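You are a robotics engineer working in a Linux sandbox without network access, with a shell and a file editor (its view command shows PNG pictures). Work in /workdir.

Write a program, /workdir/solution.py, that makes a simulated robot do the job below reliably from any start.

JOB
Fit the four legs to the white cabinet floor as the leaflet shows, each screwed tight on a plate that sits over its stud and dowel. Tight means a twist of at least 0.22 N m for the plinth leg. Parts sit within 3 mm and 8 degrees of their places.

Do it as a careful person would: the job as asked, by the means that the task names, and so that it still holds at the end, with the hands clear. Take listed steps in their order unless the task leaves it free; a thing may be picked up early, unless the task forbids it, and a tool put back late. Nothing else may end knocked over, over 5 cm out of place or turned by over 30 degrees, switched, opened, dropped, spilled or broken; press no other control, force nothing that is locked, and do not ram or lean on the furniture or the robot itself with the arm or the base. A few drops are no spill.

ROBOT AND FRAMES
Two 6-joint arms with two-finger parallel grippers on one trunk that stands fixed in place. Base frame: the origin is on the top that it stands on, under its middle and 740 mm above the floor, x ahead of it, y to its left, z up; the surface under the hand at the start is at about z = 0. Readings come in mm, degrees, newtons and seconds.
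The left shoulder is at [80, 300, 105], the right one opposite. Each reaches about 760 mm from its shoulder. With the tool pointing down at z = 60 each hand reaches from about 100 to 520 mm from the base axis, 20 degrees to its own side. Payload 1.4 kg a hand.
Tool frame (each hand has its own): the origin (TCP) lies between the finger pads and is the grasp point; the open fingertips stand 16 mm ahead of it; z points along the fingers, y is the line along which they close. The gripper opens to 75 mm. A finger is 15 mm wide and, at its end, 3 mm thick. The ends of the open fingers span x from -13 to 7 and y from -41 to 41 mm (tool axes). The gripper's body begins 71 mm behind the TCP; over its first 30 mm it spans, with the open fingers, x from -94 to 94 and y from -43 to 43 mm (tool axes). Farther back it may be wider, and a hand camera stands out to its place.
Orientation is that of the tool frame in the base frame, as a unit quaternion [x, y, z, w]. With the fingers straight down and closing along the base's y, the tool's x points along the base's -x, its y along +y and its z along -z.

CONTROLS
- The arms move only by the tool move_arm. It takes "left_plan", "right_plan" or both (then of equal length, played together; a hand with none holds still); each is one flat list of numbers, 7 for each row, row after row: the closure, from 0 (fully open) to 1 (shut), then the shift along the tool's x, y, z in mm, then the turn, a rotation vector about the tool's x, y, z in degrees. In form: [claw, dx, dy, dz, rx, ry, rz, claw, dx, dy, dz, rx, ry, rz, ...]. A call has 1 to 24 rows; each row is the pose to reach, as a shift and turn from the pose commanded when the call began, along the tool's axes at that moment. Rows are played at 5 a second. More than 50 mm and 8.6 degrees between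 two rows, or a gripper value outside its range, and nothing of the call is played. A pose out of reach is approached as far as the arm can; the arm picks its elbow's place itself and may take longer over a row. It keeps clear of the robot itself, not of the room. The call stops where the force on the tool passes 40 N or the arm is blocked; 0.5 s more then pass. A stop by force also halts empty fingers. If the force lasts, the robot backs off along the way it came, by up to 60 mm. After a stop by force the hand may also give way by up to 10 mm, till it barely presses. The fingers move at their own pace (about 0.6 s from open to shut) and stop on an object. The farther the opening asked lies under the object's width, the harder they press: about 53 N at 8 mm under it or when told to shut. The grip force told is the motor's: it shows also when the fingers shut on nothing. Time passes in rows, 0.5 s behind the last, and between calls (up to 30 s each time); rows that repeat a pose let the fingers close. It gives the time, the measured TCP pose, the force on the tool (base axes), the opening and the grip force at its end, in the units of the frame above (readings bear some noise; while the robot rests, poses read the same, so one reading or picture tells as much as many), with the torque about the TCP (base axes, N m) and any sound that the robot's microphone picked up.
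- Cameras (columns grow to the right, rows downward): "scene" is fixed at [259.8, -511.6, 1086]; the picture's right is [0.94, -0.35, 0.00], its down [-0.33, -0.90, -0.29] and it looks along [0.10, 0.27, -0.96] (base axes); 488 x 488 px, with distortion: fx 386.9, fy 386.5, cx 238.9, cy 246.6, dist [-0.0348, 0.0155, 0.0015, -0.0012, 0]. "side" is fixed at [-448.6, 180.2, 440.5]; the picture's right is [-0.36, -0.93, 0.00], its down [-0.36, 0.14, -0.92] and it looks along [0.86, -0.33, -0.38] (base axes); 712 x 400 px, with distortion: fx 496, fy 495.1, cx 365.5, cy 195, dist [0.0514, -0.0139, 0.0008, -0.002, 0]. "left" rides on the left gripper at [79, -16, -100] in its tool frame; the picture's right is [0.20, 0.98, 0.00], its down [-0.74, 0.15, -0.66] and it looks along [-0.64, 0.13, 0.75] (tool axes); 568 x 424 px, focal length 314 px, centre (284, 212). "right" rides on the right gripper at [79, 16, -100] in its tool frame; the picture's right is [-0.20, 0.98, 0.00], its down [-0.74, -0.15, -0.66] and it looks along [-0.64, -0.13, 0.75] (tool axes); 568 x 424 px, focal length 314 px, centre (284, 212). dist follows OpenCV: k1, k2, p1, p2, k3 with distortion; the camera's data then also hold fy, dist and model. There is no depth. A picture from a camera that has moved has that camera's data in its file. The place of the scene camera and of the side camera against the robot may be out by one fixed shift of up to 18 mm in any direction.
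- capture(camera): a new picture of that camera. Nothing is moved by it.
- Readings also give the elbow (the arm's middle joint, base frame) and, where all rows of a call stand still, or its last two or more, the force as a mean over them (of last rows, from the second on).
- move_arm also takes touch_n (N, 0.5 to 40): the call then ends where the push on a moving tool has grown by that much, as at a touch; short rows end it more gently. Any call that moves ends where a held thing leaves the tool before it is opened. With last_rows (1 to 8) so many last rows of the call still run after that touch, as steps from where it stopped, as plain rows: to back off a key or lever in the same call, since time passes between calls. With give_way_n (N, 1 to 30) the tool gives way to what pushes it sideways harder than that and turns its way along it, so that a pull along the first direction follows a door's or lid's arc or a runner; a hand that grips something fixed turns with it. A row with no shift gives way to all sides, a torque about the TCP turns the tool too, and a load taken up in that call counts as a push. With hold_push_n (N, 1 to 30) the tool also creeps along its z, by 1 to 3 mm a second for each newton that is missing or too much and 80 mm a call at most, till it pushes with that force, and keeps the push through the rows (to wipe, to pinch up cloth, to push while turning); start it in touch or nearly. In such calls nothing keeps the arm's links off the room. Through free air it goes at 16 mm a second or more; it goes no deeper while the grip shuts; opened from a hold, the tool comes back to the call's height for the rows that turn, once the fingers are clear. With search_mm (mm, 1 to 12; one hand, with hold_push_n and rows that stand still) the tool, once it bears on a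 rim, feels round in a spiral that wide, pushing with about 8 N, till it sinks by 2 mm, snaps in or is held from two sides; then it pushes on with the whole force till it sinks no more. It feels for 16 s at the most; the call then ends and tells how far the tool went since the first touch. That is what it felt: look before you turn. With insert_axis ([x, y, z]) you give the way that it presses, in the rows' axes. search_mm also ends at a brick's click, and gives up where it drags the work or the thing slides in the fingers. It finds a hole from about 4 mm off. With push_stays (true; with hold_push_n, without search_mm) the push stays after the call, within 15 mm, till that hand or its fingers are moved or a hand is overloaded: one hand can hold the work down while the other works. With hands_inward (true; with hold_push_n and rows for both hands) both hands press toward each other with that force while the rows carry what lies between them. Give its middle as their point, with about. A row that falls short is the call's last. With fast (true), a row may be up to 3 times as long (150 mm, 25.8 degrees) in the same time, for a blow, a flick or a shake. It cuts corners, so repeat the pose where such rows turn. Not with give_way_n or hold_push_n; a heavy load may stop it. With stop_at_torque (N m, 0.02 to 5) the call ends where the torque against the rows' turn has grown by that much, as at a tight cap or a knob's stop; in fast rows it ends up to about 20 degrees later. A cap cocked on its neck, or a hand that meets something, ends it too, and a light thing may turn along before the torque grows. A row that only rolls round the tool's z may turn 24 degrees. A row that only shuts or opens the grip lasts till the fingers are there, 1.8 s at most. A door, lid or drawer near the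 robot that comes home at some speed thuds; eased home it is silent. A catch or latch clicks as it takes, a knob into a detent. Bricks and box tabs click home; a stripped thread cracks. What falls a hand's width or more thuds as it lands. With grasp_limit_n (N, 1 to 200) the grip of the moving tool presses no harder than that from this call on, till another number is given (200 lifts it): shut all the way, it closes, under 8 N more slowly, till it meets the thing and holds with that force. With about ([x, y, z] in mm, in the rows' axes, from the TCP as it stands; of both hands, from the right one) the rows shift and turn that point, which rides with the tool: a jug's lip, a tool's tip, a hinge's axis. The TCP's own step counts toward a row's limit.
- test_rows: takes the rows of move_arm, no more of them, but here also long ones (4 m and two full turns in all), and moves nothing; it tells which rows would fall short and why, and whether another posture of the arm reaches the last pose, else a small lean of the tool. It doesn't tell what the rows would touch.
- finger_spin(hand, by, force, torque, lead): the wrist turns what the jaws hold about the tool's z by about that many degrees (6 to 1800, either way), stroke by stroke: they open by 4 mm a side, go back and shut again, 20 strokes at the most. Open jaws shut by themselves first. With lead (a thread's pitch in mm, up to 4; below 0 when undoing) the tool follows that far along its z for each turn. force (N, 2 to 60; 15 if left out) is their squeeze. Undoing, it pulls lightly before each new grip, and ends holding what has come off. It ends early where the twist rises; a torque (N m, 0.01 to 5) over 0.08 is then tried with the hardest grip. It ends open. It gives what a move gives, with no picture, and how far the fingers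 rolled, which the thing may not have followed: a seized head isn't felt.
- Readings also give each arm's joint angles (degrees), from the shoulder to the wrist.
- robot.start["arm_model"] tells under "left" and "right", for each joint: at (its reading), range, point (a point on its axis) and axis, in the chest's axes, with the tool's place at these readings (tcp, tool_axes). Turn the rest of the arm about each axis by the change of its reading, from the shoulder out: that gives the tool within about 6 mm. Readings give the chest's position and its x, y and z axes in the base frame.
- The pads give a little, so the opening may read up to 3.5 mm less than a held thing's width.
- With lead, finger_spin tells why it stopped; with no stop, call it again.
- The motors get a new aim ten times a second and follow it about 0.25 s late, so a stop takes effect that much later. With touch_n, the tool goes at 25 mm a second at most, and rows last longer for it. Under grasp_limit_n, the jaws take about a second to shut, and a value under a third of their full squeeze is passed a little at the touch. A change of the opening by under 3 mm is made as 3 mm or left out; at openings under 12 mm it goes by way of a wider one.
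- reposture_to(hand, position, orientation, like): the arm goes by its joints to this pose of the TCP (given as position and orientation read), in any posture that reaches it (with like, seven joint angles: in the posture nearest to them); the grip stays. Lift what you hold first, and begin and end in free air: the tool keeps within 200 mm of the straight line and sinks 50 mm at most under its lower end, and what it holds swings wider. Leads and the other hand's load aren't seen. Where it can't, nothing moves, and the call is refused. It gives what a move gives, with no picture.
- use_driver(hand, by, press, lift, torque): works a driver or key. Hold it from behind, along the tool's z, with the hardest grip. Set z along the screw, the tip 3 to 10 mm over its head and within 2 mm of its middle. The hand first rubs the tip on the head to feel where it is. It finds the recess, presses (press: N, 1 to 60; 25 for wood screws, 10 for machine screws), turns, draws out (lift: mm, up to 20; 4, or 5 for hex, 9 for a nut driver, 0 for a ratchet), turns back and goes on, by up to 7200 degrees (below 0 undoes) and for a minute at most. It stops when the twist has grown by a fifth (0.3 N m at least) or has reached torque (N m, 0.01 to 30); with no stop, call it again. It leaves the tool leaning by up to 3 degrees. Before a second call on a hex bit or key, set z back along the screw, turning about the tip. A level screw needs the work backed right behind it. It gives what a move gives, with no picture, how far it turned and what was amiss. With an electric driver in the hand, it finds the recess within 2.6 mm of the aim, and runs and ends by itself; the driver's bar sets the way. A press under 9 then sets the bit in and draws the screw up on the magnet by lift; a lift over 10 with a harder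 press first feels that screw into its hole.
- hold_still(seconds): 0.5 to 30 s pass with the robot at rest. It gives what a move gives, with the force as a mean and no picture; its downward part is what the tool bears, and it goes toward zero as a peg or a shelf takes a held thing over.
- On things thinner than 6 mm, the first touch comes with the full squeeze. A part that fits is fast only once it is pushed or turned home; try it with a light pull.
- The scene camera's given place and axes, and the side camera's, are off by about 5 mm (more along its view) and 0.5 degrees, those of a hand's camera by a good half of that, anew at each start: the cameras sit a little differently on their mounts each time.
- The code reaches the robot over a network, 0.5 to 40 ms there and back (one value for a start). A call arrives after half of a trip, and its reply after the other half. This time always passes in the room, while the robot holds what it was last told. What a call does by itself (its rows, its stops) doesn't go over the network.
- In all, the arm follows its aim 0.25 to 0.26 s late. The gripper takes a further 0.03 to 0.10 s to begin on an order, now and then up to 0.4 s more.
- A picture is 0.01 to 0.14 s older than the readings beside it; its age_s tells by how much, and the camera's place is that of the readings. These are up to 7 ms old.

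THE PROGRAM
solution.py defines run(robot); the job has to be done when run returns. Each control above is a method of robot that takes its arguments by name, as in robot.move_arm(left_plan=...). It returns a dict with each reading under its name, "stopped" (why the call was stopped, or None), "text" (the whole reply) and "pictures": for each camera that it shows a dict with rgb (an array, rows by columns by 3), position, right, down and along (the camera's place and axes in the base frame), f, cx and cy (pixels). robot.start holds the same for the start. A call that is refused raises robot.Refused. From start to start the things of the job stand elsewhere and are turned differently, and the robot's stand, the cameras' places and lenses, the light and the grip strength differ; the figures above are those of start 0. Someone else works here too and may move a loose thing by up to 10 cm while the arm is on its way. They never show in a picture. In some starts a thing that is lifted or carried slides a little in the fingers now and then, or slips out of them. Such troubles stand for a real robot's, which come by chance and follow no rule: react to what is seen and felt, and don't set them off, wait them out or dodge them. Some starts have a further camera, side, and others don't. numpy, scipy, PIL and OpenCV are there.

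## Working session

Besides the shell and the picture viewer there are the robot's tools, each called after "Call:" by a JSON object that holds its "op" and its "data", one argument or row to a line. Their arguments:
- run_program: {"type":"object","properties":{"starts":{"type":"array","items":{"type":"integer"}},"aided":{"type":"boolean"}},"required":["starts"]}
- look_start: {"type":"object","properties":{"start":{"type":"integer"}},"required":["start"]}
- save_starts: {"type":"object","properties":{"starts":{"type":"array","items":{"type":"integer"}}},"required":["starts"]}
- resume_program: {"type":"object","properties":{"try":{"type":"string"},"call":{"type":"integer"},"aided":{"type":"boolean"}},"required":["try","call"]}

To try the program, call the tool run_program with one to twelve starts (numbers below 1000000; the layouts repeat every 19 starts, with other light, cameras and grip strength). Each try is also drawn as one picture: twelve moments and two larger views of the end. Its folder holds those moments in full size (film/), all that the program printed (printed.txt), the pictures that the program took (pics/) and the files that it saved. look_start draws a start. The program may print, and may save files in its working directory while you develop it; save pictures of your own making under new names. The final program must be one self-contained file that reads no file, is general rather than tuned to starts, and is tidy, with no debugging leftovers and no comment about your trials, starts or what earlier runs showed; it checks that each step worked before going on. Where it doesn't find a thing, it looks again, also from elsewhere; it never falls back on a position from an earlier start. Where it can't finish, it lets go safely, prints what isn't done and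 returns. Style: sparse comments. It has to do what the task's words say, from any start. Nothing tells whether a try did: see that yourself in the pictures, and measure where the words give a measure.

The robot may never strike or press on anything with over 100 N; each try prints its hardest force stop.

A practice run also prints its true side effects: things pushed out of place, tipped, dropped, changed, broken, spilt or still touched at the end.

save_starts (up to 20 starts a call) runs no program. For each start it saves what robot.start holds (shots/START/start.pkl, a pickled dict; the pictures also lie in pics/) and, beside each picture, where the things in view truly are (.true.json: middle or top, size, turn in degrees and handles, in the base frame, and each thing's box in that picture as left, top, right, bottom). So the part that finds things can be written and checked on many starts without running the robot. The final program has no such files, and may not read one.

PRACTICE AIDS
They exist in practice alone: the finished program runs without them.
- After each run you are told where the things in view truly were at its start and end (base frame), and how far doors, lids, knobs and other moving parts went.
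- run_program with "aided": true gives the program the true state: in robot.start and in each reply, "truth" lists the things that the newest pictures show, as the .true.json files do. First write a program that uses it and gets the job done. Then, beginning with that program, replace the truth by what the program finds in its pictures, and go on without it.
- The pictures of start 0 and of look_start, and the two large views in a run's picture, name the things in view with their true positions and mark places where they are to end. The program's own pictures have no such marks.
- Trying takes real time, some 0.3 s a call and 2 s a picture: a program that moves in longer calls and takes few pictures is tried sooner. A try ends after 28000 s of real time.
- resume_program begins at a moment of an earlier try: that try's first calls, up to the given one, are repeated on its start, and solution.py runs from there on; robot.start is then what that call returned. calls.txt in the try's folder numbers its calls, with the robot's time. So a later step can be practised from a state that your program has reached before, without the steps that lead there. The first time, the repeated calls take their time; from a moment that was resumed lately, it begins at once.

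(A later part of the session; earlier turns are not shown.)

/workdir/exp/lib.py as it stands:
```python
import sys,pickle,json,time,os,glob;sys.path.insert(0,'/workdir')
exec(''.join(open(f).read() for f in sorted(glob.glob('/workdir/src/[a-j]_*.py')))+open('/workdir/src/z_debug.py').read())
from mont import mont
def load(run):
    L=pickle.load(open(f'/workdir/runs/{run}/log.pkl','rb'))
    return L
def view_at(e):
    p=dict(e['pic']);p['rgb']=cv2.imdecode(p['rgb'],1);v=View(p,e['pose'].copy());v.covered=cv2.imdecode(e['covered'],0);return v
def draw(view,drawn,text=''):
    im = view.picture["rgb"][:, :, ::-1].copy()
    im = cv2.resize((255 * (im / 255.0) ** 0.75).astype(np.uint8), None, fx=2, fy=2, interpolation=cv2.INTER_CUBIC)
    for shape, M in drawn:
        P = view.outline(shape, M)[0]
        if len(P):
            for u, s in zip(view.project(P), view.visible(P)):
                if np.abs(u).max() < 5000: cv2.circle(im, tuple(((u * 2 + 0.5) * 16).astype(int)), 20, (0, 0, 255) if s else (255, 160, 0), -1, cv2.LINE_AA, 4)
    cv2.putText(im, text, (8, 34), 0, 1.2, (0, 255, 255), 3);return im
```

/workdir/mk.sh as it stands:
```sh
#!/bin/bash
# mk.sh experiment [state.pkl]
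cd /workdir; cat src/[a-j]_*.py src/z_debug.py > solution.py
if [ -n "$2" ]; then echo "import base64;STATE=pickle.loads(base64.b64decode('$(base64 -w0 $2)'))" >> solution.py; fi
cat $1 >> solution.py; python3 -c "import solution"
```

```bash
cd /workdir && cat src/f_plan.py src/g_hands.py
```

```text
# ---------------------------------------------------------------- choosing grips

@dataclass(eq=False)
class Grip:
    """The tool leans by tilt, and the pads meet the part's axis at this height, so deep ahead of the TCP."""
    tilt: float
    height: float
    depth: float
    width: float
    gap: float
    cost: float

    def __post_init__(self):
        R = spin(1, math.pi - self.tilt)
        self.pose = frame(R, self.height * UP - R @ (-1, 0, self.depth))


def clears_foot(grip):
    foot = part_blocks(Part("leg", np.eye(4)))[1:]
    hand = carried(grip.pose, hand_balls("left", grip.width + 1))
    return gaps_to(hand if grip.width < FOOT_WIDTH else hand[28:], foot).min() > 3


USUAL_GRIPS = {
    "plate": [Grip(t, 7 + 6 * (math.cos(t) + abs(math.sin(t))), 9, BOSS_WIDTH, 62, 0.6 * abs(t))
              for t in np.array([0, 10, 20, 30, 38, 43, 46, 49, -10, -20, -30]) * DEG],
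    "leg": [Grip(t, FOOT_AT, 4, FOOT_WIDTH, 70, 0.3 * (t < 0))
            for t in np.array([0, 8, 16, 24, 32, 40, 47, 54, 61, 68, 82, 97, 110, 120,
                               -8, -16, -45, -52, -60, -68, -82, -97, -110]) * DEG]}
# For a leg that lies far off or close to something: with the fingertips, or by the tube.
SPARE_GRIPS = list(filter(clears_foot, (
    Grip(t, height, depth, width, width + room, cost) for t in np.arange(-129, 146, 3) * DEG if abs(t) > 25 * DEG
    for height, depth, width, room, cost in (
        (FOOT_AT, 10, FOOT_WIDTH, 16, 1.0), (38, 6, TUBE_WIDTH, 18, 0.6), (50, 10.5, TUBE_WIDTH, 13, 1.4),
        (32, 10.5, TUBE_WIDTH, 13, 1.5), (14, 10.5, TUBE_WIDTH, 13, 1.8)))))
TURNS, FINE_TURNS = np.arange(24) * 15 * DEG, np.arange(72) * 5 * DEG
LIFT, BACK_OFF = 38.0, 45.0
STEP_COST = 3.0


def backed_off(M, distance):
    """The tool drawn back and up, along the plane of its fingers."""
    y, z = M[..., :3, 1], M[..., :3, 2]
    away = UP - y * y[..., 2:] - 0.7 * z
    return frame(M[..., :3, :3], M[..., :3, 3] + distance * away / norm(away)[..., None])


def lifted(arm, M):
    """The tool raised, and drawn in a little where the arm is stretched."""
    out = (M[..., :3, 3] - arm.base) * (1, 1, 0)
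    inward = np.clip((norm(out) - 590) / 3, 0, 25) / norm(out)
    return frame(M[..., :3, :3], M[..., :3, 3] + LIFT * UP - out * inward[..., None])


def shortfall(value, least, ample):
    share = np.clip((ample - value) / (ample - least), 0, None)
    return np.where(share > 1, np.inf, share ** 2 + 4 * np.minimum(share, 1) ** 8)


def longest_run(ok):
    """First index and length of the longest stretch of true values round a circle."""
    best, length = (0, 0), 0
    for i in range(2 * len(ok)):
        length = min(length + 1, len(ok)) if ok[i % len(ok)] else 0
        best = max(best, ((i - length + 1) % len(ok), length), key=lambda run: run[1])
    return best


@dataclass
class Move:
    """One arm takes a part and puts it on a seat or, for another grip, on the board."""
    cost: float
    arm: Arm
    part: Part
    grip: Grip
    take: np.ndarray        # the tool's pose in the part's frame
    target: np.ndarray
    seat: object = None


class Planner:
    def __init__(self, room):
        self.room = room

    def strain(self, arm, part, tools, gap, slack=0.0, in_and_out=True):
        """How awkward each tool pose is, with the way in and out; infinite if it can't be had."""
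        blocks = self.room.blocks(arm, [part], other_arm=False)
        ways = [tools, backed_off(tools, BACK_OFF), lifted(arm, tools)] if in_and_out else [tools]
        q = arm.solve(np.array(ways))
        cost = shortfall(arm.play_left(q).min(0) / DEG + slack, 1, 14)
        ok = np.isfinite(cost)
        balls = arm.balls(q[0][ok], np.broadcast_to(gap, ok.shape)[ok], load=False)
        height = balls[..., 2] - balls[..., 3] + slack
        cost[ok] += shortfall(height[:, TIP_BALLS:].min(1), 3, 20) + shortfall(height[:, TIP_BALLS:].min(1), -40, CLUTTER + 20)
        for way in q[:2]:
            ok = np.isfinite(cost)
            balls = arm.balls(way[ok], np.broadcast_to(gap, ok.shape)[ok], load=False)
            gaps = np.minimum(gaps_to(balls, blocks, 25), balls[..., 2] - balls[..., 3]) + slack
            own = gaps_to(balls[:, :-10], [pedestal(arm)]) + slack
            cost[ok] += (shortfall(gaps[:, :TIP_BALLS].min(1), 0, 8) + shortfall(own[:, :-3].min(1), 15, 60)
                         + shortfall(np.minimum(gaps[:, TIP_BALLS:].min(1), own.min(1)), 3, 22))
        for bad in arm.bad_poses:
            unlike = norm(tools[..., :3, 3] - bad[:3, 3]) / 70 + norm(tools[..., :3, 1:3] - bad[:3, 1:3]).sum(-1) / 0.8
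            cost += 2.5 * np.exp(-unlike ** 2)
        return cost

    def grip_costs(self, arm, part, poses, grips, turns=TURNS):
        """Costs by the part's pose, the grip and the grip's turn about the part's axis."""
        tools = np.asarray(poses)[:, None, None] @ about_z(turns) @ np.array([g.pose for g in grips])[:, None]
        cost = self.strain(arm, part, tools, [[g.gap] for g in grips]) + [[g.cost] for g in grips]
        return cost + (0.25 * (1 + np.cos(turns)) if part.kind == "plate" else 3 * tools[..., 2, 1] ** 2)

    def take_costs(self, arm, part, grips):
        turns = TURNS if part.kind == "plate" else FINE_TURNS
        return self.grip_costs(arm, part, [part.pose], grips, turns)[0] + (0 if arm.calibrated else 1.5)

    def stroke(self, arm, leg, pose, take):
        """From which turn of the leg, and how far clockwise, the hand can screw it in its final pose."""
        tools = pose @ about_z(FINE_TURNS) @ take
        first, length = longest_run(self.strain(arm, leg, tools, 70, in_and_out=False) < 1.5)
        turns = FINE_TURNS[first] + np.arange(length) * FINE_TURNS[1]
        turns = turns[max(0, length - 37) // 2:][:37]
        return (turns[-1], turns[-1] - turns[0]) if length else (0.0, 0.0)

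    def goals(self, kind):
        room = self.room
        seats = [i for i in range(len(SEATS)) if i not in room.fitted[kind]]
        return seats, [raised(room.board @ SEATS[i], PLATE_HEIGHT if kind == "leg" else 0) for i in seats]

    def goal_costs(self, arm, part, poses):
        grips = USUAL_GRIPS[part.kind]
        cost = self.grip_costs(arm, part, poses, grips)
        if part.kind == "leg":
            for k, g in np.ndindex(cost.shape[:2]):
                tilt = abs(grips[g].tilt)
                start, span = self.stroke(arm, part, poses[k], grips[g].pose) if tilt < 35 * DEG else (0, 0)
                behind = (start - TURNS + 1e-6) % (2 * math.pi)
                cost[k, g] += np.where((behind < span - 40 * DEG) & (span > 55 * DEG), 0.5 * behind, np.inf)
                cost[k, g] += 2 / max(span, 0.1) + 3 * tilt + 20 * max(tilt - 25 * DEG, 0)
        return cost + (0 if arm.calibrated else 1.5)

    def stages(self, part):
        """Free places on the board where the part can be put down."""
        B, place = self.room.board, standing if part.kind == "plate" else leg_lying
        poses = [place(p, turn, BOARD_TOP) for p in apply(B, grid((-60, 0, 60), (-32, 32), [0])) for turn in TURNS[::2]]
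        if part.kind == "leg":
            spots = np.r_[grid((-70, 0, 70), (-40, 0, 40), [0]), grid([0], (-120, -80, 80, 120), [0])]
            poses += list(frame(p=apply(B, spots)))
        poses = np.array(poses)
        others = [b for other in self.room.things() if other is not part for b in part_blocks(other)]
        others += [upright_cylinder(B @ S, 5, 0, STUD_HEIGHT) for S in SEATS]
        return poses[gaps_to(carried(poses, part.balls), others).min(-1) > 12]

    def resting_place(self, arm):
        """Where the part can be put down as it is now held, or None."""
        poses = self.stages(arm.part)[:, None] @ about_z(TURNS if arm.part.kind == "leg" else TURNS[:1])
        cost = self.strain(arm, arm.part, poses @ inv(arm.hold), arm.width + 20) + 3 * (poses @ inv(arm.hold))[..., 2, 1] ** 2
        return poses.reshape(-1, 4, 4)[cost.argmin()] if np.isfinite(cost).any() else None

    def best_move(self, arm, part, grips, here, there, poses, seats=None):
        """A leg is round, so the grip's turn may differ between taking it and putting it down."""
        total = there + (here.min(-1, keepdims=True) if part.kind == "leg" else here)
        k, g, put = np.unravel_index(total.argmin(), total.shape)
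        turn = FINE_TURNS[here[g].argmin()] if part.kind == "leg" else TURNS[put]
        return Move(total.min() + STEP_COST, arm, part, grips[g], about_z(turn) @ grips[g].pose,
                    poses[k] @ about_z(TURNS[put] - turn), seats and seats[k])

    def plan(self, part):
        """The first move of the easiest way to get the part onto a free seat, or None."""
        arms, usual = self.room.arms, USUAL_GRIPS[part.kind]
        seats, goals = self.goals(part.kind)
        here = {arm: self.take_costs(arm, part, usual) for arm in arms}
        at_goal = {arm: self.goal_costs(arm, part, goals) for arm in arms}
        moves = [self.best_move(arm, part, usual, here[arm], at_goal[arm], goals, seats) for arm in arms]
        stages = self.stages(part)
        if len(stages) and min(move.cost for move in moves) > 2 * STEP_COST + 1:
            at_stage = {arm: self.grip_costs(arm, part, stages, usual) for arm in arms}
            onward = self.onward_costs(part, at_stage, at_goal)[:, None, None]
            for arm in arms:
                moves.append(self.best_move(arm, part, usual, here[arm], at_stage[arm] + onward, stages))
                if part.kind == "leg" and not part.upright:
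                    spare = self.take_costs(arm, part, SPARE_GRIPS)
                    best = np.argsort(spare.min(-1))[:12]
                    grips = [SPARE_GRIPS[g] for g in best]
                    there = self.grip_costs(arm, part, stages, grips) + onward
                    moves.append(self.best_move(arm, part, grips, spare[best], there, stages))
        move = min(moves, key=lambda move: move.cost)
        return move if np.isfinite(move.cost) else None

    def onward_costs(self, part, at_stage, at_goal):
        """What it takes to get the part from each stage to a seat, by one more stage at most."""
        def by_grip(cost):
            return cost.min(-1) if part.kind == "leg" else cost.reshape(len(cost), -1)

        onward = np.array([np.inf])
        for _ in range(2):
            rest = {arm: np.r_[by_grip(at_goal[arm]), by_grip(cost) + onward[:, None]].min(0) for arm, cost in at_stage.items()}
            onward = STEP_COST + np.min([(by_grip(cost) + rest[arm]).min(1) for arm, cost in at_stage.items()], 0)
        return onward

    def next_move(self, kind):
        """Parts near the board go first, while it is still empty; awkward ones wait till their neighbours are gone."""
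        def rank(part):
            ease = min(self.take_costs(arm, part, USUAL_GRIPS[kind]).min() for arm in self.room.arms)
            on_board = self.room.floor(part.middle[:2]) > 0
            return min(ease, 4) + norm(part.middle - self.room.board[:3, 3]) / 150 + 2 * part.failures - 6 * on_board

        return next(filter(None, map(self.plan, sorted(self.room.candidates(kind), key=rank))), None)


# ---------------------------------------------------------------- handling the parts

def rested(kind, pose):
    """A measured pose with the freedoms put right that the part's rest or roundness settles."""
    if kind == "plate":
        return frame(spin(2, heading(pose[:3, 0])), pose[:3, 3])
    foot, z = point(pose, (0, 0, FOOT_AT)), pose[:3, 2]
    if z[2] > 0.9:
        return frame(p=foot - FOOT_AT * UP)
    return frame(spin(2, heading(z)) @ spin(1, math.acos(z[2])), foot - FOOT_AT * z)


def rolled_like(M, model):
    """M turned about its own z to be as like the model as it can."""
    R = M[:3, :3].T @ model[:3, :3]
    return M @ about_z(math.atan2(R[1, 0] - R[0, 1], R[0, 0] + R[1, 1]))


def merit(fit):
    return fit.match * fit.seen ** 0.3


class Handler(Surveyor):
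    """Takes parts and puts them down."""

    def __init__(self, robot):
        super().__init__(robot)
        self.planner = Planner(self.room)

    def fit_loose(self, view, part, doubt=1.0):
        sigma = spread((6, 6, 2), (1, 1, 8)) if part.upright else spread((6, 6, 4), (5, 5, 8))
        return snap(view, part, doubt * sigma, self.rng)

    def locate(self, arm, part):
        """Measure a loose part and its neighbours from close by."""
        room, view = self.room, arm.look()
        others = [other for other in room.things() if other is not part]
        guesses = [part] + [guess for guess in find_parts(view, part.middle[:2] - 30, part.middle[:2] + 30, room.floor, True)
                            if all(guess.distance(other) > 20 for other in others)]
        fit, best = max(((self.fit_loose(view, guess), guess) for guess in guesses), key=lambda pair: merit(pair[0]))
        debug("locate", arm.side, view, [(best.shape, fit.pose)], best.kind, fit.match, fit.seen, point(fit.pose, best.core) - part.middle, fit.pose[2, 2:])
        if fit.match < 0.6 or fit.seen < 0.3:
            room.loose.remove(part)
            room.mistaken.append(part)
            raise Failed(f"the {part.kind} is not where it was seen")
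        part.kind, part.pose, part.score = best.kind, rested(best.kind, fit.pose), 1.0
        for other in room.loose:
            if other is not part and other.distance(part) < 100:
                fit = self.fit_loose(view, other)
                if fit.match > 0.8 and fit.seen > 0.6:
                    other.pose = rested(other.kind, fit.pose)

    def take(self, move):
        """Pick the part up; False if a close look shows that the move must be planned anew."""
        arm, part, grip = move.arm, move.part, move.grip
        kind, planned = part.kind, part.pose @ move.take
        arm.gap = grip.gap
        self.go_to(arm, backed_off(planned, BACK_OFF))
        self.locate(arm, part)
        if part.kind == "leg" and part.upright:
            part.pose = rolled_like(part.pose, planned @ inv(move.take))
        tool = part.pose @ move.take
        change = between(planned, tool)
        before, now = self.planner.strain(arm, part, np.array([planned, tool]), grip.gap, 3)
        if part.kind != kind or norm(change[:3]) > 25 or norm(change[3:]) > 15 * DEG or not now < before + 2:
            return False
        if not arm.may_pass([arm.q, arm.solve(backed_off(tool, 20)), arm.solve(raised(tool, -2))]):
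            arm.bad_poses.append(tool)
            return False
        arm.line(backed_off(tool, 26))
        arm.settle(backed_off(tool, 20), 2, 1, 3)
        fit = self.fit_loose(view := arm.look(), part, 0.6)
        debug("near", arm.side, view, [(part.shape, fit.pose)], fit.match, fit.seen, point(fit.pose, part.core) - part.middle)
        if fit.match < 0.5 and fit.seen > 0.3:
            raise Failed(f"the {kind} has moved")
        if fit.match > 0.75 and fit.seen > 0.45:
            part.pose = rolled_like(rested(kind, fit.pose), part.pose) if kind == "leg" else rested(kind, fit.pose)
            tool = part.pose @ move.take
        self.close_on(arm, tool, grip)
        self.room.loose.remove(part)
        arm.part, arm.width, arm.hold = part, grip.width, inv(arm.pose) @ part.pose
        arm.hold[1, 3] -= point(arm.hold, grip.height * UP)[1]
        arm.line(lifted(arm, arm.pose), 10, touching=True)
        self.measure_hold(arm)
        return True

    def close_on(self, arm, tool, grip):
        """Go in and shut the fingers; once more, a little higher, if they meet a wider part such as a flange."""
        for height in (0, 3):
            arm.settle(backed_off(tool, 10), 1.5, 1, 2)
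            arm.line(raised(tool, height + 2), 6)
            arm.settle(raised(tool, height), 1.5, 1, 3)
            off = between(tool, arm.pose)
            if norm(off[:3]) < 8:
                arm.set_gap(0)
            width = arm.opening
            debug("grip", arm.side, None, (), arm.opening, off / spread(1, 1), between(tool, arm.pose) / spread(1, 1), arm.read("ft_force"))
            if grip.width - 6 < width < grip.width + 3:
                return
            arm.set_gap(grip.gap)
            if width < grip.width:
                break
        arm.bad_poses.append(tool)
        raise Failed("the fingers did not close on the part")

    def measure_hold(self, arm):
        """See how the part now sits in the fingers. Gives the view, with the part covered."""
        part, view = arm.part, arm.look()
        part.pose = arm.load
        fit = snap(view, part, spread(2.5, 3), self.rng)
        if fit.match < 0.8:
            wide = snap(view, part, spread(7, 14), self.rng, 40)
            fit = wide if wide.match > fit.match + 0.08 else fit
        hold = inv(arm.pose) @ fit.pose
        hold = rolled_like(hold, arm.hold) if part.kind == "leg" else hold
        debug("hold", arm.side, view, [(part.shape, fit.pose)], fit.match, fit.seen, point(hold, part.core) - point(arm.hold, part.core),
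              between(arm.hold, hold)[3:] / DEG, arm.opening)
        if fit.match > 0.6 and fit.seen > 0.25:
            arm.hold, part.pose = hold, arm.pose @ hold
        elif arm.opening < arm.width - 9:
            raise Dropped(f"the {part.kind} slipped out of the {arm.side} hand")
        view.cover(part.solids(), 4)
        return view

    def lower(self, arm, floor, give=11.0):
        """Lower the part till its origin is at this height, or it bears on something and the aim lies `give` deeper."""
        while (z := arm.load[2, 3]) > floor + 0.8 and z - (arm.aim @ arm.hold)[2, 3] < give:
            if not arm.line(raised(arm.aim, -min(6, z - floor + 1.5)), 2.5, touching=True):
                raise Failed(f"the {arm.side} hand was stopped")
        return z

    def ease(self, arm, height=-2.0):
        """Take the push off."""
        arm.line(raised(arm.aim, arm.pose[2, 3] - arm.aim[2, 3] + height), 8, touching=True)

    def let_go(self, arm, gap):
        arm.part = None
        arm.set_gap(gap)
        arm.line(backed_off(arm.pose, BACK_OFF), 12)

    def put_down(self, arm, target, gap):
        part = arm.part
        self.go_to(arm, raised(target, 28) @ inv(arm.hold))
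        self.measure_hold(arm)
        if not np.isfinite(self.planner.strain(arm, part, (target @ inv(arm.hold))[None], gap, 4)[0]):
            raise Failed(f"the {part.kind} has slid too far to be put there")
        arm.settle(raised(target, 7) @ inv(arm.hold), 2, 1, 4)
        height = self.lower(arm, target[2, 3] - 6, 7) - target[2, 3]
        debug("put", arm.side, None, (), between(target, arm.load) / spread(1, 1), arm.read("ft_force"))
        if height > 7:
            raise Failed(f"something is under the {part.kind}")
        self.ease(arm)
        part.pose = rested(part.kind, frame(target[:3, :3], np.r_[arm.load[:2, 3], target[2, 3]]))
        self.room.loose.append(part)
        self.let_go(arm, gap)
```

```bash
cd /workdir && cat src/h_fit.py src/i_job.py src/z_debug.py exp/full.py lg.sh dm.py; ls exp runs
```

```text
# ---------------------------------------------------------------- fitting the parts

THREAD_DEPTH = 4.5      # a leg set on its stud stands this far above its final height
TIGHT = 0.7             # N m as read: the 0.22 that are asked for, the wrist's friction, and a margin


class Fitter(Handler):
    """Puts plates and legs on their seats."""

    def over_seat(self, arm, seat, target, height):
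        """Bring the part over its seat. Gives its final pose as the hand's camera has it."""
        self.go_to(arm, raised(target, height + 14) @ inv(arm.hold))
        for _ in range(3):
            hold = arm.hold
            board = self.sight_board(arm, self.measure_hold(arm))
            if norm(between(hold, arm.hold)[3:]) < 3 * DEG and board is not None:
                break
            arm.line(raised(target, height + 18) @ inv(arm.hold))
        if not np.isfinite(self.planner.strain(arm, arm.part, (target @ inv(arm.hold))[None], arm.width + 12, 4, False)[0]):
            raise Failed(f"the {arm.part.kind} has slid too far to be fitted")
        if board is None:
            return target
        return frame(target[:3, :3], target[:3, 3] + (board @ SEATS[seat] - self.room.board @ SEATS[seat])[:3, 3])

    def find_stud(self, arm, goal, top):
        """Set the part down till its hole takes the stud, whose top it meets so far above the goal."""
        spots = grid(*[np.arange(-4.5, 4.6, 0.25)] * 2)
        likely, drift = (1 + norm(spots) ** 2 / 3) ** -2, np.zeros(2)
        within = norm(spots[:, None] - spots) < 1
        for attempt in range(24):
            aim = spots[(within @ likely).argmax()] - drift
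            arm.settle(shift(*aim, top + 3.5) @ goal @ inv(arm.hold), 0.7, 0.6, 4)
            height = self.lower(arm, goal[2, 3] + top - 4.5, 9) - goal[2, 3]
            landed = (arm.load - goal)[:2, 3]
            debug("stud", arm.side, None, (), attempt, aim + drift, landed, height - top, arm.read("ft_force"))
            if height < top - 2.7:
                self.measure_hold(arm)
                if arm.load[2, 3] - goal[2, 3] < top - 2.2:
                    return
            likely *= 1 - 0.85 * np.exp(-norm(spots - landed) ** 4)
            drift += 0.4 * (landed - aim - drift)
            self.ease(arm, 6)
            if attempt % 3 == 2:
                self.measure_hold(arm)
        raise Failed(f"the {arm.part.kind} did not go over its stud")

    def seat_plate(self, move):
        arm, plate = move.arm, move.part
        goal = self.over_seat(arm, move.seat, move.target, STUD_HEIGHT)
        self.find_stud(arm, goal, STUD_HEIGHT)
        for turn in np.array([0, 2.5, -2.5, 5, -5, 0, 8, -8]) * DEG:
            self.lower(arm, goal[2, 3] + 14)
            upright = frame(spin(2, turn) @ goal[:3, :3], arm.load[:3, 3])
            arm.settle(upright @ inv(arm.hold), 3, 0.7, 2)
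            self.lower(arm, goal[2, 3] - 3)
            self.measure_hold(arm)
            height = arm.load[2, 3] - goal[2, 3]
            debug("dowel", arm.side, None, (), turn / DEG, between(goal, arm.load) / spread(1, 1), arm.read("ft_force"), point(inv(arm.load), goal[:3, 3]) @ arm.hold[:3, :3].T)
            if height < 3:
                break
            self.ease(arm, max(14 - height, 3))
        else:
            raise Failed("the plate did not go down over its dowel")
        self.ease(arm)
        plate.pose = goal
        self.let_go(arm, 58)
        self.check_fitted(arm, plate, move)

    def check_fitted(self, arm, part, move):
        """Look whether the part that was let go sits in its place."""
        view = arm.look()
        fit = snap(view, part, spread(3, (1, 1, 3)), self.rng)
        off = between(part.pose, rolled_like(fit.pose, part.pose) if part.kind == "leg" else fit.pose)
        debug("check", arm.side, view, [(part.shape, fit.pose)], fit.match, fit.seen, off / spread(1, 1))
        if fit.match < 0.5 or norm(off[:2]) > 6 or off[2] > 5 or norm(off[3:]) > 6 * DEG:
            self.room.loose.append(part)
            raise Failed(f"the {part.kind} does not sit right")
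        part.pose = move.target
        self.room.fitted[part.kind][move.seat] = part

    def seat_leg(self, move):
        arm, leg = move.arm, move.part
        top = STUD_HEIGHT - PLATE_HEIGHT
        goal = self.over_seat(arm, move.seat, move.target, top + 6)
        self.find_stud(arm, goal, top)
        height = self.lower(arm, goal[2, 3], 7) - goal[2, 3]
        debug("thread", arm.side, None, (), between(goal, arm.load) / spread(1, 1), point(inv(arm.load), goal[:3, 3]) @ arm.hold[:3, :3].T)
        if height > THREAD_DEPTH + 3:
            raise Failed("the leg did not go down to its thread")
        leg.pose = goal = frame(goal[:3, :3], np.r_[(goal + arm.load)[:2, 3] / 2, goal[2, 3]])
        self.screw(arm, leg, move.take)
        leg.pose = goal
        self.let_go(arm, 70)
        self.check_fitted(arm, leg, move)

    def screw(self, arm, leg, take):
        """Turn the leg that is held on its thread clockwise, stroke by stroke, till it is tight."""
        axis, total = leg.pose, 0.0
        start, span = self.planner.stroke(arm, leg, axis, take)
        first = (start + math.pi) % (2 * math.pi) - math.pi if start % (2 * math.pi) > span + 20 * DEG else start % (2 * math.pi)
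        debug("stroke", arm.side, None, (), start / DEG, span / DEG, first / DEG)
        if span < 40 * DEG:
            raise Failed("the hand has no room to turn the leg")
        tool, angle, end = inv(arm.hold), 0.0, first - span
        while total < 2400 * DEG:
            if self.turn_leg(arm, raised(axis, -1), tool, angle, end):
                debug("tight", arm.side, None, (), total / DEG, arm.read("torque"), arm.reply["t"])
                return
            total += angle - end
            tool, angle, arm.part = take, first, None
            arm.gap = 70
            arm.line(raised(arm.aim, 3), touching=True)
            arm.set_gap(70)
            arm.play(raised(axis, 2) @ about_z(steps_between(end, first)) @ tool)
            arm.settle(raised(axis, 2) @ about_z(first) @ tool, 2, 1.5, 3)
            arm.set_gap(0)
            if not FOOT_WIDTH - 6 < arm.opening < FOOT_WIDTH + 3:
                raise Failed("the leg is no longer on its stud")
        raise Failed("the leg turns without getting tight")

    def turn_leg(self, arm, axis, tool, angle, end):
        """One stroke; True if the leg came tight in it."""
        while angle > end + 2 * DEG:
            if arm.play(axis @ about_z(steps_between(angle, end)) @ tool, touching=True, stop_at_torque=0.4):
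                return False
            for _ in range(5):
                arm.reply = self.robot.hold_still(seconds=0.5)
                twist = arm.read("torque")[2] + np.cross(arm.pose[:3, 3] - axis[:3, 3], arm.read("ft_force"))[2] / 1000
                debug("twist", arm.side, None, (), twist, heading((inv(axis) @ arm.pose @ inv(tool))[:3, 0]) / DEG)
                if twist > TIGHT:
                    return True
                now = heading((inv(axis) @ arm.aim @ inv(tool))[:3, 0]) - angle
                angle += (now + math.pi) % (2 * math.pi) - math.pi - 2.5 * DEG
                if angle < end - 3 * DEG:
                    return False
                arm.play([axis @ about_z(angle) @ tool], touching=True)
        return False


def steps_between(start, end, step=7 * DEG):
    return np.linspace(start, end, math.ceil(abs(end - start) / step) + 2)[1:]


# ---------------------------------------------------------------- the job

class Job(Fitter):
    def work(self):
        self.first_look()
        for kind in KINDS:
            for _ in range(45):
                if not self.room.missing(kind):
                    break
                move = self.next_move(kind)
                try:
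                    self.carry_out(move)
                except (Failed, self.robot.Refused) as trouble:
                    print(f"Trying again: {trouble}.")
                    move.part.failures += 1
                    self.free_hand(move.arm)
                    self.overview()
            if self.room.missing(kind):
                raise Failed(f"too many tries with the {kind}s")

    def next_move(self, kind):
        looks = self.further_looks()
        while not (move := self.planner.next_move(kind)):
            if next(looks, "none left"):
                raise Failed(f"no further {kind} was found within reach")
        debug("MOVE", move.arm.side, None, (), kind, move.part.middle.round(), f"cost {move.cost:.1f} tilt {move.grip.tilt / DEG:.0f} h {move.grip.height:.0f} seat {move.seat}", move.target[:3, 3].round(), "t", max(a.reply["t"] for a in self.arms))
        save(self, "s%04d" % max(a.reply["t"] for a in self.arms))
        return move

    def carry_out(self, move):
        arm = move.arm
        planned_blind = not arm.calibrated
        self.make_ready(arm)
        if planned_blind or not self.take(move):
            return
        if move.seat is None:
            self.put_down(arm, move.target, move.grip.gap)
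        elif move.part.kind == "plate":
            self.seat_plate(move)
        else:
            self.seat_leg(move)

    def free_hand(self, arm):
        """Put down whatever the hand holds, and draw it back."""
        for _ in range(3):
            if arm.part and arm.opening > arm.width - 9:
                try:
                    arm.line(lifted(arm, arm.pose), 10)
                    self.measure_hold(arm)
                    if (place := self.planner.resting_place(arm)) is not None:
                        self.put_down(arm, place, arm.width + 20)
                except (Failed, self.robot.Refused) as trouble:
                    print(f"While putting a part down: {trouble}.")
        self.let_go(arm, min(max(arm.opening, 45) + 15, FULL_OPENING))

    def finish(self):
        for arm in self.arms:
            try:
                if arm.part or arm.gap == 0:
                    self.free_hand(arm)
                if self.room.board is not None:
                    self.park(arm)
            except (Failed, self.robot.Refused) as trouble:
                print(f"The {arm.side} arm is not parked: {trouble}.")
        missing = [f"{self.room.missing(kind)} {kind}(s)" for kind in KINDS if self.room.missing(kind)]
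        print(f"Not done: {' and '.join(missing)} not fitted." if missing else "All four legs are tight on their plates.")


def run(robot):
    job = Job(robot)
    try:
        job.work()
    except (Failed, robot.Refused) as trouble:
        print(f"Giving up: {trouble}.")
    job.finish()


import pickle, time
np.set_printoptions(precision=2, suppress=True, linewidth=170)
LOG = []
def debug(name, side=None, view=None, drawn=(), *rest):
    n = ""
    if view is not None:
        n = len(LOG)
        im = view.picture["rgb"][:, :, ::-1].copy()
        im = cv2.resize((255 * (im / 255.0) ** 0.75).astype(np.uint8), None, fx=2, fy=2, interpolation=cv2.INTER_CUBIC)
        for shape, M in drawn:
            P = view.outline(shape, M)[0]
            if len(P):
                for u, s in zip(view.project(P), view.visible(P)):
                    if np.abs(u).max() < 5000:
                        cv2.circle(im, tuple(((u * 2 + 0.5) * 16).astype(int)), 14, (0, 0, 255) if s else (255, 160, 0), -1, cv2.LINE_AA, 4)
        cv2.putText(im, f"{n} {name}", (8, 34), 0, 1.2, (0, 255, 255), 3)
        cv2.imwrite(f"d{n:03d}.jpg", im, [1, 85])
        LOG.append(dict(name=name, side=side, pic={k: (cv2.imencode(".png", v)[1] if k == "rgb" else v) for k, v in view.picture.items()},
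                        pose=view.pose.copy(), covered=cv2.imencode(".png", view.covered)[1], drawn=[M for _, M in drawn]))
    print(n, name, side or "", *[f"{x:.2f}" if isinstance(x, float) else x for x in rest], flush=True)
def dump(extra=None):
    pickle.dump(LOG, open("log.pkl", "wb"))
    if extra is not None: pickle.dump(extra, open("state.pkl", "wb"))
def st(arm,name,ref):
    P=arm.pose@arm.hold
    print(name,between(ref,P)/spread(1,1),'F',arm.read('ft_force'),'T',arm.read('torque'),'op',arm.opening,arm.reply['stopped'],'t',arm.reply['t'])
def words(arm): print('   >>',[l for l in arm.reply['text'].split('\n') if not l.startswith(('left_','right_','chest','t:'))])
def save(H,name):
    P=lambda p:dict(p.__dict__)
    pickle.dump(dict(arms=[{k:v for k,v in a.__dict__.items() if k not in('robot','part')}|{'reply':{k:v for k,v in a.reply.items() if k!='pictures'}} for a in H.arms],board=H.room.board,leaflet=H.room.leaflet,
      loose=[P(p) for p in H.room.loose],fitted={k:{i:P(p) for i,p in v.items()} for k,v in H.room.fitted.items()},scene=H.scene_pose,held=[a.part and a.part.kind for a in H.arms],rng=H.rng.bit_generator.state),open(name+'.pkl','wb'))
def restore(H,d,r=None):
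    for a,s,k in zip(H.arms,d['arms'],d['held']):
        a.__dict__.update(s);a.part=k and Part(k,a.pose@a.hold)
    H.room.board,H.room.leaflet,H.scene_pose=d['board'],d['leaflet'],d['scene'];H.rng.bit_generator.state=d['rng']
    H.room.loose=[Part(**p) for p in d['loose']];H.room.fitted={k:{i:Part(**p) for i,p in v.items()} for k,v in d['fitted'].items()}

_run=run
def run(robot):
    if 'STATE' in globals(): Job.first_look=lambda self:restore(self,STATE)
    try: _run(robot)
    finally:
        dump();print(('.'*99+'\n')*0,end='')
#!/bin/bash
# lg.sh run [from] : short log
grep -vE "^[0-9]+ (survey|board|hold|near)|^ twist| SHORT" runs/$1/printed.txt | cut -c1-${2:-170}
import sys,cv2,glob
from mont import mont
ims=[cv2.imread(f'{sys.argv[1]}/d{i:03d}.jpg') for i in eval(sys.argv[2])]
ims=[i for i in ims if i is not None]
mont(ims,int(sys.argv[3]) if len(sys.argv)>3 else 3,'v/a.png',float(sys.argv[4]) if len(sys.argv)>4 else .5)
exp:
E.pkl
E2.pkl
ba1.py
ba2.py
ba3.py
chk.py
e1.py
e2.py
e3.py
e4.py
e5.py
e6.py
e7.py
e8.py
fg.py
fg2.py
full.py
kc.py
kc2.py
kc3.py
lib.py
post.py
rect.py
t_cal.py
t_far.py
t_far2.py
t_legdim.py
t_loc.py
t_plan.py
t_rel.py
t_scene.py
t_self.py
t_self2.py
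t_self3.py
t_self4.py
t_snap.py
vis0.py

runs:
003_start28
004_start28
004_start47
004_start9
005_start28
006_start0
006_start3
006_start9
007_start9
008_start9
009_start9
010_start9
011_start9
012_start9
013_start9
014_start9
015_start9
016_start9
017_start9
018_start9
019_start13
019_start15
019_start9
020_start9
021_start13
```

View /workdir/start0/pics/000_scene.png

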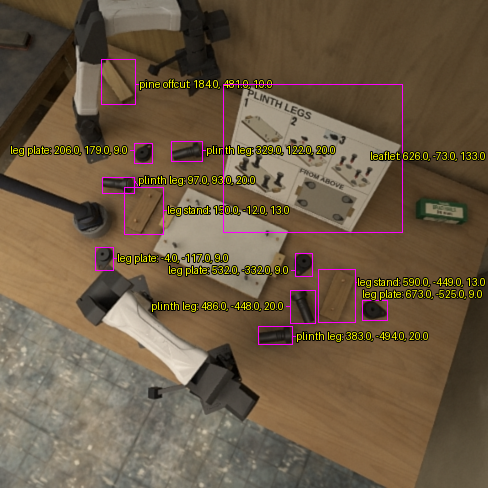

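```bash
cd /workdir && grep -vE "^[0-9]+ (survey|board|hold|near)| SHORT" runs/019_start9/printed.txt | cut -c1-190 | sed -n '40,140p'; ls runs/019_start9 | grep -v jpg
```

```text
 grip left 46.40 [ 0.37  0.36 -0.09  0.03  0.   -0.03] [ 0.47  0.46 -0.19  0.03  0.   -0.03] [-0.5  0.4 -1.3]
 stud left 0 [0. 0.] [ 0.27 -0.22] 1.15 [ 0.7 -2.1  8.2]
 stud left 1 [-0.5  0.5] [-1.35 -1.48] -5.93 [-2.2 -0.8  2.3]
 thread left [-1.6  -1.44  6.12 -0.24  0.15  0.01] [-1.17  0.92  6.31]
 stroke left 390.00 180.00 30.00
 STOP left stopped in row 7 (left hand): the torque grew by the amount asked; the commanded pose is now the measured one 592.30 [ 0.7  0.7 -0.4] [-0.53  0.01  0.  ]
 twist left -0.09 -8.02
 twist left 0.23 -8.24
 twist left 0.58 -8.59
 twist left 0.72 -9.86
 tight left 1050.00 [ 0.61 -0.02  0.72] 598.70
85 check left 0.87 1.00 [-1.46 -1.24  1.15 -0.19  0.54 -0.  ]
 MOVE right leg [ 331. -322.   20.] cost 7.7 tilt 61 h 77 seat None [303. -92.  18.] t 601.90
86 locate right leg 0.90 0.86 [ 0.2  -2.21  1.35] [ 0.15 15.45]
 grip right 47.00 [ 0.2   0.29 -0.67 -0.18 -0.06  0.32] [-0.03  0.1  -0.61 -0.01 -0.09  0.23] [ 1.  -0.3  1.2]
 put right [ 5.59  5.42 -0.29  1.07 -1.57 -0.37] [-2.7 -0.7  5. ]
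 MOVE right leg [306. -90.  60.] cost 4.7 tilt 8 h 77 seat 3 [231. -84.  36.] t 637.50
90 locate right leg 0.89 1.00 [-2.59  0.37 -0.55] [ 1.   17.45]
 grip right 46.70 [-0.2  -0.69 -1.07  0.03  0.09  0.  ] [-0.19 -0.56 -1.36 -0.23  0.12  0.1 ] [-0.7  0.   0.6]
 stud right 0 [0. 0.] [0.52 1.64] -0.40 [0.7 1.3 9.7]
 stud right 1 [ 0.   -0.25] [ 0.5  -1.11] -5.93 [0.7 1.7 0.5]
 thread right [ 1.45  0.63  4.6   1.01 -0.85  0.01] [1.25 1.53 4.44]
 stroke right 410.00 180.00 50.00
 STOP right stopped in row 11 (right hand): the torque grew by the amount asked; the commanded pose is now the measured one 773.30 [-0.3  0.7 -0.4] [-0.19 -0.18 -0.11]
 twist right -0.13 -7.28
 twist right 0.18 -7.60
 twist right 0.47 -7.86
 twist right 0.69 -8.66
 twist right 0.87 -10.14
 tight right 1030.00 [0.   0.27 0.87] 781.30
96 check right 0.94 1.00 [ 0.18 -1.29 -0.57 -0.16  0.07  0.  ]
 MOVE left leg [551. 275.  15.] cost 11.5 tilt 97 h 77 seat None [280.  81.  33.] t 784.60
97 locate left leg 0.82 0.55 [-0.05 -7.9   1.49] [ 0.09 12.4 ]
 grip left 46.40 [-0.43 -0.   -1.31 -0.04  0.12 -0.14] [-1.73 -0.1  -2.25  0.01  0.54 -0.16] [-2.3 -0.2  0.6]
 put left [-1.57 -1.04  0.51 -0.55  0.14  0.08] [ 2.2 -0.8  9.5]
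 MOVE left leg [242.  59.  38.] cost 7.8 tilt 54 h 77 seat None [233. -12.  18.] t 829.90
101 locate left leg 0.85 0.92 [ 2.94 -2.41  2.68] [ 0.17 33.93]
 grip left 47.00 [-0.55 -0.19 -0.64  0.1   0.11  0.26] [-0.16 -0.47 -0.75  0.01  0.08  0.13] [-0.9 -1.9  0.7]
 put left [ 3.74 -6.21  2.3  -1.39 -0.67  0.11] [-0.4 -0.2  2.1]
 MOVE left leg [235. -18.  60.] cost 4.8 tilt 16 h 77 seat 0 [375. 140.  36.] t 861.40
105 locate left leg 0.87 1.00 [-1.14  0.85  1.31] [ 1.   19.31]
 grip left 47.00 [ 0.31 -0.77 -0.02 -0.17  0.    0.13] [ 0.01  0.23 -1.58  0.08  0.03 -0.05] [-0.4  1.2  0.1]
 stud left 0 [0. 0.] [ 0.26 -2.01] 0.73 [-2.9  1.2  3. ]
 stud left 1 [0. 0.] [0.2  1.14] 0.95 [ 1.6 -1.8  4.1]
 stud left 2 [ 0.   -0.25] [-0.45 -1.24] -5.29 [-0.2 -1.5 -0.2]
 thread left [-1.36 -3.4   5.56 -0.98  0.45 -0.71] [-1.32  2.33  6.1 ]
 stroke left 395.00 180.00 35.00
 STOP left stopped in row 22 (left hand): the arm was blocked; the commanded pose is now the measured one 909.30 [-0.2  0.6 -1.3] [0.18 0.3  0.03]
 twist left 0.02 -142.68
 twist left 0.09 -144.26
 twist left 0.09 -146.71
Trying again: row 1 steps farther than a row can; nothing moved.
 MOVE right leg [ 531. -250.   20.] cost 14.5 tilt -93 h 50 seat None [282.  33.  33.] t 925.50
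112 locate right leg 0.75 1.00 [ 3.64 -2.81 -5.4 ] [0.11 9.74]
 grip right 29.70 [ 0.09 -0.57 -0.07 -0.1  -0.19  0.01] [ 0.19  0.14  0.54 -0.06 -0.19 -0.04] [ 1.5 -1.   1.6]
 STOP right stopped in row 6 (right hand): the held thing left the tool; the commanded pose is now the measured one 945.60 [-2.1  0.2 -0.4] [-0.01 -0.03  0.03]
Trying again: the leg slipped out of the right hand.
 MOVE right leg [ 655. -472.   21.] cost 8.6 tilt -45 h 77 seat None [233.  28.  18.] t 1098.80
138 locate right leg 0.60 1.00 [ -5.6  -44.47   1.55] [ 0.19 14.42]
 MOVE right leg [ 650. -516.   22.] cost 8.7 tilt -45 h 77 seat None [233.  28.  18.] t 1103.90
139 locate right leg 0.50 1.00 [ 1.72  5.39 -2.14] [ 0.17 12.97]
Trying again: the leg is not where it was seen.
 MOVE left leg [385. 113.  60.] cost 4.8 tilt 16 h 77 seat 0 [375. 140.  36.] t 1197.60
153 locate left leg 0.28 1.00 [ 4.07  1.13 -0.6 ] [ 1.   16.67]
Trying again: the leg is not where it was seen.
 MOVE left leg [384. 117.  60.] cost 4.8 tilt 16 h 77 seat 0 [375. 140.  36.] t 1241.80
160 locate left leg 0.23 1.00 [-1.98 -6.09 -0.75] [ 1.   16.89]
Trying again: the leg is not where it was seen.
 MOVE left leg [375. 130.  70.] cost 4.8 tilt 16 h 77 seat 0 [375. 140.  36.] t 1316.60
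172 locate left leg 0.63 1.00 [2.92 9.1  6.22] [ 1.   33.78]
 grip left 47.00 [-0.08 -0.23 -0.57 -0.15 -0.04  0.09] [-1.07 -0.73 -0.46 -0.22  0.1  -0.04] [-0.8  0.7  0.5]
 STOP left stopped in row 11 (left hand): the force on the tool passed its limit at 40 N (the readings are from after the stop); the commanded pose is now the measured one 1334.90 [-1.2  1. 
 STOP left stopped in row 2 (left hand): the force on the tool passed its limit at 40 N (the readings are from after the stop); the commanded pose is now the measured one 1338.50 [ 0.2  0.3 
 stud left 0 [0. 0.] [-0.39 -0.07] -4.93 [ -0.5  -0.4 -21.8]
 thread left [ 3.46  0.25  5.9   0.51 -2.29 -0.44] [3.69 0.84 5.7 ]
 stroke left 395.00 180.00 35.00
Trying again: row 1 steps farther than a row can; nothing moved.
 MOVE right leg [ 666. -483.   20.] cost 8.5 tilt -45 h 77 seat None [233.  28.  18.] t 1589.70
217 locate right leg 0.37 1.00 [-0.21 -1.56  0.96] [ 0.23 10.93]
Trying again: the leg is not where it was seen.
 MOVE right leg [-10. -43.  20.] cost 15.6 tilt 114 h 14 seat None [342. -40.  33.] t 1654.30
226 locate right leg 0.18 0.88 [-0.32  0.47  5.16] [0.42 7.37]
Trying again: the leg is not where it was seen.
 MOVE left leg [444. 187.  44.] cost 4.8 tilt 16 h 77 seat 0 [375. 140.  36.] t 1939.80
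271 locate left leg 0.14 1.00 [-11.63  -8.68   1.66] [1.   3.32]
Trying again: the leg is not where it was seen.
 MOVE left leg [380. 106.  61.] cost 4.8 tilt 16 h 77 seat 0 [375. 140.  36.] t 2003.10
281 locate left leg 0.36 1.00 [ 3.71  8.05 -2.25] [ 1.   15.94]
Trying again: the leg is not where it was seen.
 MOVE right leg [ 653. -471.   21.] cost 9.4 tilt -16 h 77 seat None [233.  28.  18.] t 2345.40
334 locate right leg 0.33 1.00 [ 5.18 -2.06  2.65] [ 0.3  10.59]
Trying again: the leg is not where it was seen.
 MOVE left leg [375.  90.  60.] cost 4.8 tilt 16 h 77 seat 0 [375. 140.  36.] t 2399.60
344 locate left leg 0.15 1.00 [1.02 8.23 0.57] [ 1.   18.23]
Trying again: the leg is not where it was seen.
 MOVE right leg [ 638. -513.   20.] cost 9.4 tilt 54 h 77 seat None [233.  28.  18.] t 2698.10
394 locate right leg 0.46 1.00 [6.28 8.34 1.19] [-0.04 23.28]
Trying again: the leg is not where it was seen.
 MOVE left leg [432. 187.  21.] cost 9.8 tilt 68 h 77 seat None [233.  28.  18.] t 2787.90
408 locate left leg 0.09 0.83 [-5.02  3.09  1.03] [ 0.12 16.42]
Trying again: the leg is not where it was seen.
calls.txt
film
film.png
log.pkl
pics
printed.txt
s0213.pkl
s0260.pkl
s0299.pkl
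s0318.pkl
s0354.pkl
s0393.pkl
s0422.pkl
s0459.pkl
s0601.pkl
s0637.pkl
s0784.pkl
s0829.pkl
s0861.pkl
s0925.pkl
s1098.pkl
s1103.pkl
s1197.pkl
s1241.pkl
s1316.pkl
s1589.pkl
s1654.pkl
s1939.pkl
s2003.pkl
s2345.pkl
s2399.pkl
s2698.pkl
s2787.pkl
s3002.pkl
solution.py
```

```bash
cd /workdir && ./mk.sh exp/full.py; cat exp/t_far2.py | head -40; grep -nE " 90[0-9]\.| 91[0-9]\." runs/019_start9/calls.txt | cut -c1-260 | head -20; cat exp/t_plan.py; cat exp/t_scene.py
```

```text
exec(open('/workdir/exp/lib.py').read())
debug=lambda *a:None
class R: pass
def resume(run,name,i):
    r=R();r.start=pickle.load(open(f'/workdir/shots/{i}/start.pkl','rb'));J=Job(r);restore(J,pickle.load(open(f'/workdir/runs/{run}/{name}.pkl','rb')));return J
if __name__=='__main__':
    J=resume('019_start15','s0939',15);L=pickle.load(open('/workdir/runs/019_start15/log.pkl','rb'))
    leg=J.room.candidates('leg')[0];leg.pose=rested('leg',L[94]['drawn'][0]);arm=J.arms[1]
    print(leg.pose,norm(leg.middle[:2]-arm.base[:2]),norm(leg.pose[:2,3]-arm.base[:2]))
    for dz in (0,3.9):
      leg.pose[2,3]+=dz
      for depth in (4,6,8,10.5):
        for h in (8,14,24,38,50,77):
            G=[Grip(t,h,depth,30 if h<70 else 48,42 if h<70 else 60,0) for t in np.arange(-170,171,2)*DEG]
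            G=[g for g in G if clears_foot(g)]
            tools=leg.pose@about_z(np.arange(120)*3*DEG)@np.array([g.pose for g in G])[:,None]
            q=arm.solve(tools);ok=arm.play_left(q)>0
            b=arm.balls(q[ok],G[0].gap,False);low=b[...,2]-b[...,3]
            s=np.minimum(low[:,:TIP_BALLS].min(1)+3,low[:,TIP_BALLS:].min(1))
            if ok.any():
                i=s.argmax();gi=np.argwhere(ok)[i]
                print(dz,depth,h,'n',(s>3).sum(),'best %.1f'%s[i],'tilt %.0f'%(G[gi[0]].tilt/DEG),'yz %.2f zz %.2f'%tuple(tools[ok][i][2,1:3]),(q[ok][i]/DEG).round())
743:743 900.3 s hold_still
744:744 900.3 s capture
745:745 901.6 s move_arm
746:746 902.7 s move_arm
747:747 909.3 s move_arm
748:748 910.4 s hold_still
749:749 911.1 s move_arm
750:750 912.1 s hold_still
751:751 912.8 s move_arm
752:752 913.9 s hold_still
753:753 914.6 s move_arm
754:754 915.3 s move_arm
755:755 916.3 s move_arm
756:756 917.6 s move_arm
757:757 917.6 s test_rows
exec(open('/workdir/exp/lib.py').read())
debug=lambda *a:None
class R: pass
def world(i):
    """the layout from its true places"""
    s=pickle.load(open(f'/workdir/shots/{i}/start.pkl','rb'));r=R();r.start=s
    S=Surveyor(r);v=S.scene_view(s['pictures']['scene']);assert S.find_board(v);S.survey(v)
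    T=[t for t in json.load(open(f'/workdir/shots/{i}/pics/000_scene.true.json'))['things'] if t['name'] in('leg plate','plinth leg')]
    off=np.median([min((np.array(t['centre'][:2])-p.middle[:2] for t in T),key=norm) for p in S.room.loose if p.kind=='leg'] or [[0,0]],0)
    for a in S.arms: a.errors=a.errors.copy();a.errors[:2]=-off;a.calibrated=True
    seen=S.room.loose;S.room.loose=[]
    for t in T:
        kind=t['name'].split()[1];c=np.array(t['centre'][:2])-off
        near=[p for p in seen if p.kind==kind and norm(p.middle[:2]-c)<22]
        S.room.loose.append(near[0] if near else Part(kind,(standing if kind=='plate' else leg_lying)(c,np.random.uniform(0,7)),.5))
    return S
if __name__=='__main__':
  np.random.seed(0)
  for i in eval(sys.argv[1]):
    S=world(i);P=Planner(S.room);room=S.room;print('layout',i,len(room.loose),room.board[:2,3])
    for kind in KINDS:
        out='';t=time.time();n=0
        while room.missing(kind) and n<16:
            m=P.next_move(kind);n+=1
            if m is None: out+=' NONE '+str([p.middle.round() for p in room.candidates(kind)]);break
            p=m.part
            if room.floor(p.middle[:2])==0: out+=('\n   ' if kind=='leg' else '')+f' d={norm(p.middle[:2]-m.arm.base[:2]):.0f}'
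            out+=f' {m.arm.side[0]} c={m.cost:.1f} t={m.grip.tilt/DEG:.0f}'+(f' h{m.grip.height:.0f}/{m.grip.depth:.0f} yz={(p.pose@m.take)[2,1]:.1f}' if m.grip in SPARE_GRIPS else '')+'>'+(f'S{m.seat};' if m.seat is not None else ('up' if m.target[2,2]>.9 else 'lie'))
            p.pose=rested(kind,m.target)
            if m.seat is not None: room.fitted[kind][m.seat]=p;room.loose.remove(p)
        print(' ',kind,out,'%.1fs'%((time.time()-t)/n),flush=True)
exec(open('/workdir/exp/lib.py').read())
debug=lambda *a:None
class R: pass
def stats(v,p):
    m=np.zeros_like(v.covered)
    for P in p.solids(): fill(m,v.project(P))
    px=v.rgb[(cv2.erode(m,np.ones((3,3)))>0)&(v.covered==0)]
    if not len(px): return 0,0
    return ((px.max(1)-px.min(1))/(px.max(1)+10)>0.4).mean(),np.median(px.mean(1))/v.level
real=[];ghost=[]
for i in eval(sys.argv[1]):
    s=pickle.load(open(f'/workdir/shots/{i}/start.pkl','rb'));r=R();r.start=s
    S=Surveyor(r);v=S.scene_view(s['pictures']['scene'])
    if not S.find_board(v): print(i,'NO BOARD');continue
    S.survey(v)
    A=json.load(open(f'/workdir/shots/{i}/pics/000_scene.true.json'))['things']
    T=[t for t in A if t['name'] in('leg plate','plinth leg')];out=''
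    for p in S.room.loose:
        t=min(A,key=lambda t:norm(np.array(t['centre'][:2])-p.middle[:2]));d=norm(np.array(t['centre'][:2])-p.middle[:2])
        if t in T and t['name'].split()[1]==p.kind and d<45: real.append((*stats(v,p),p.score));T.remove(t)
        else: out+=f" GHOST {p.kind} {p.score:.2f} at {t['name']} {d:.0f} {np.array(stats(v,p))}"
    for t in T:
        b=np.clip(t['box'],0,487);c=v.covered[b[1]:b[3]+1,b[0]:b[2]+1].mean()
        if c<0.2: out+=f" MISS {t['name']} {t['centre']} cov {c:.2f}"
    if out: print(i,out)
print(len(real),np.percentile(real,[0,1,10,50,90,99,100],axis=0).T)
```

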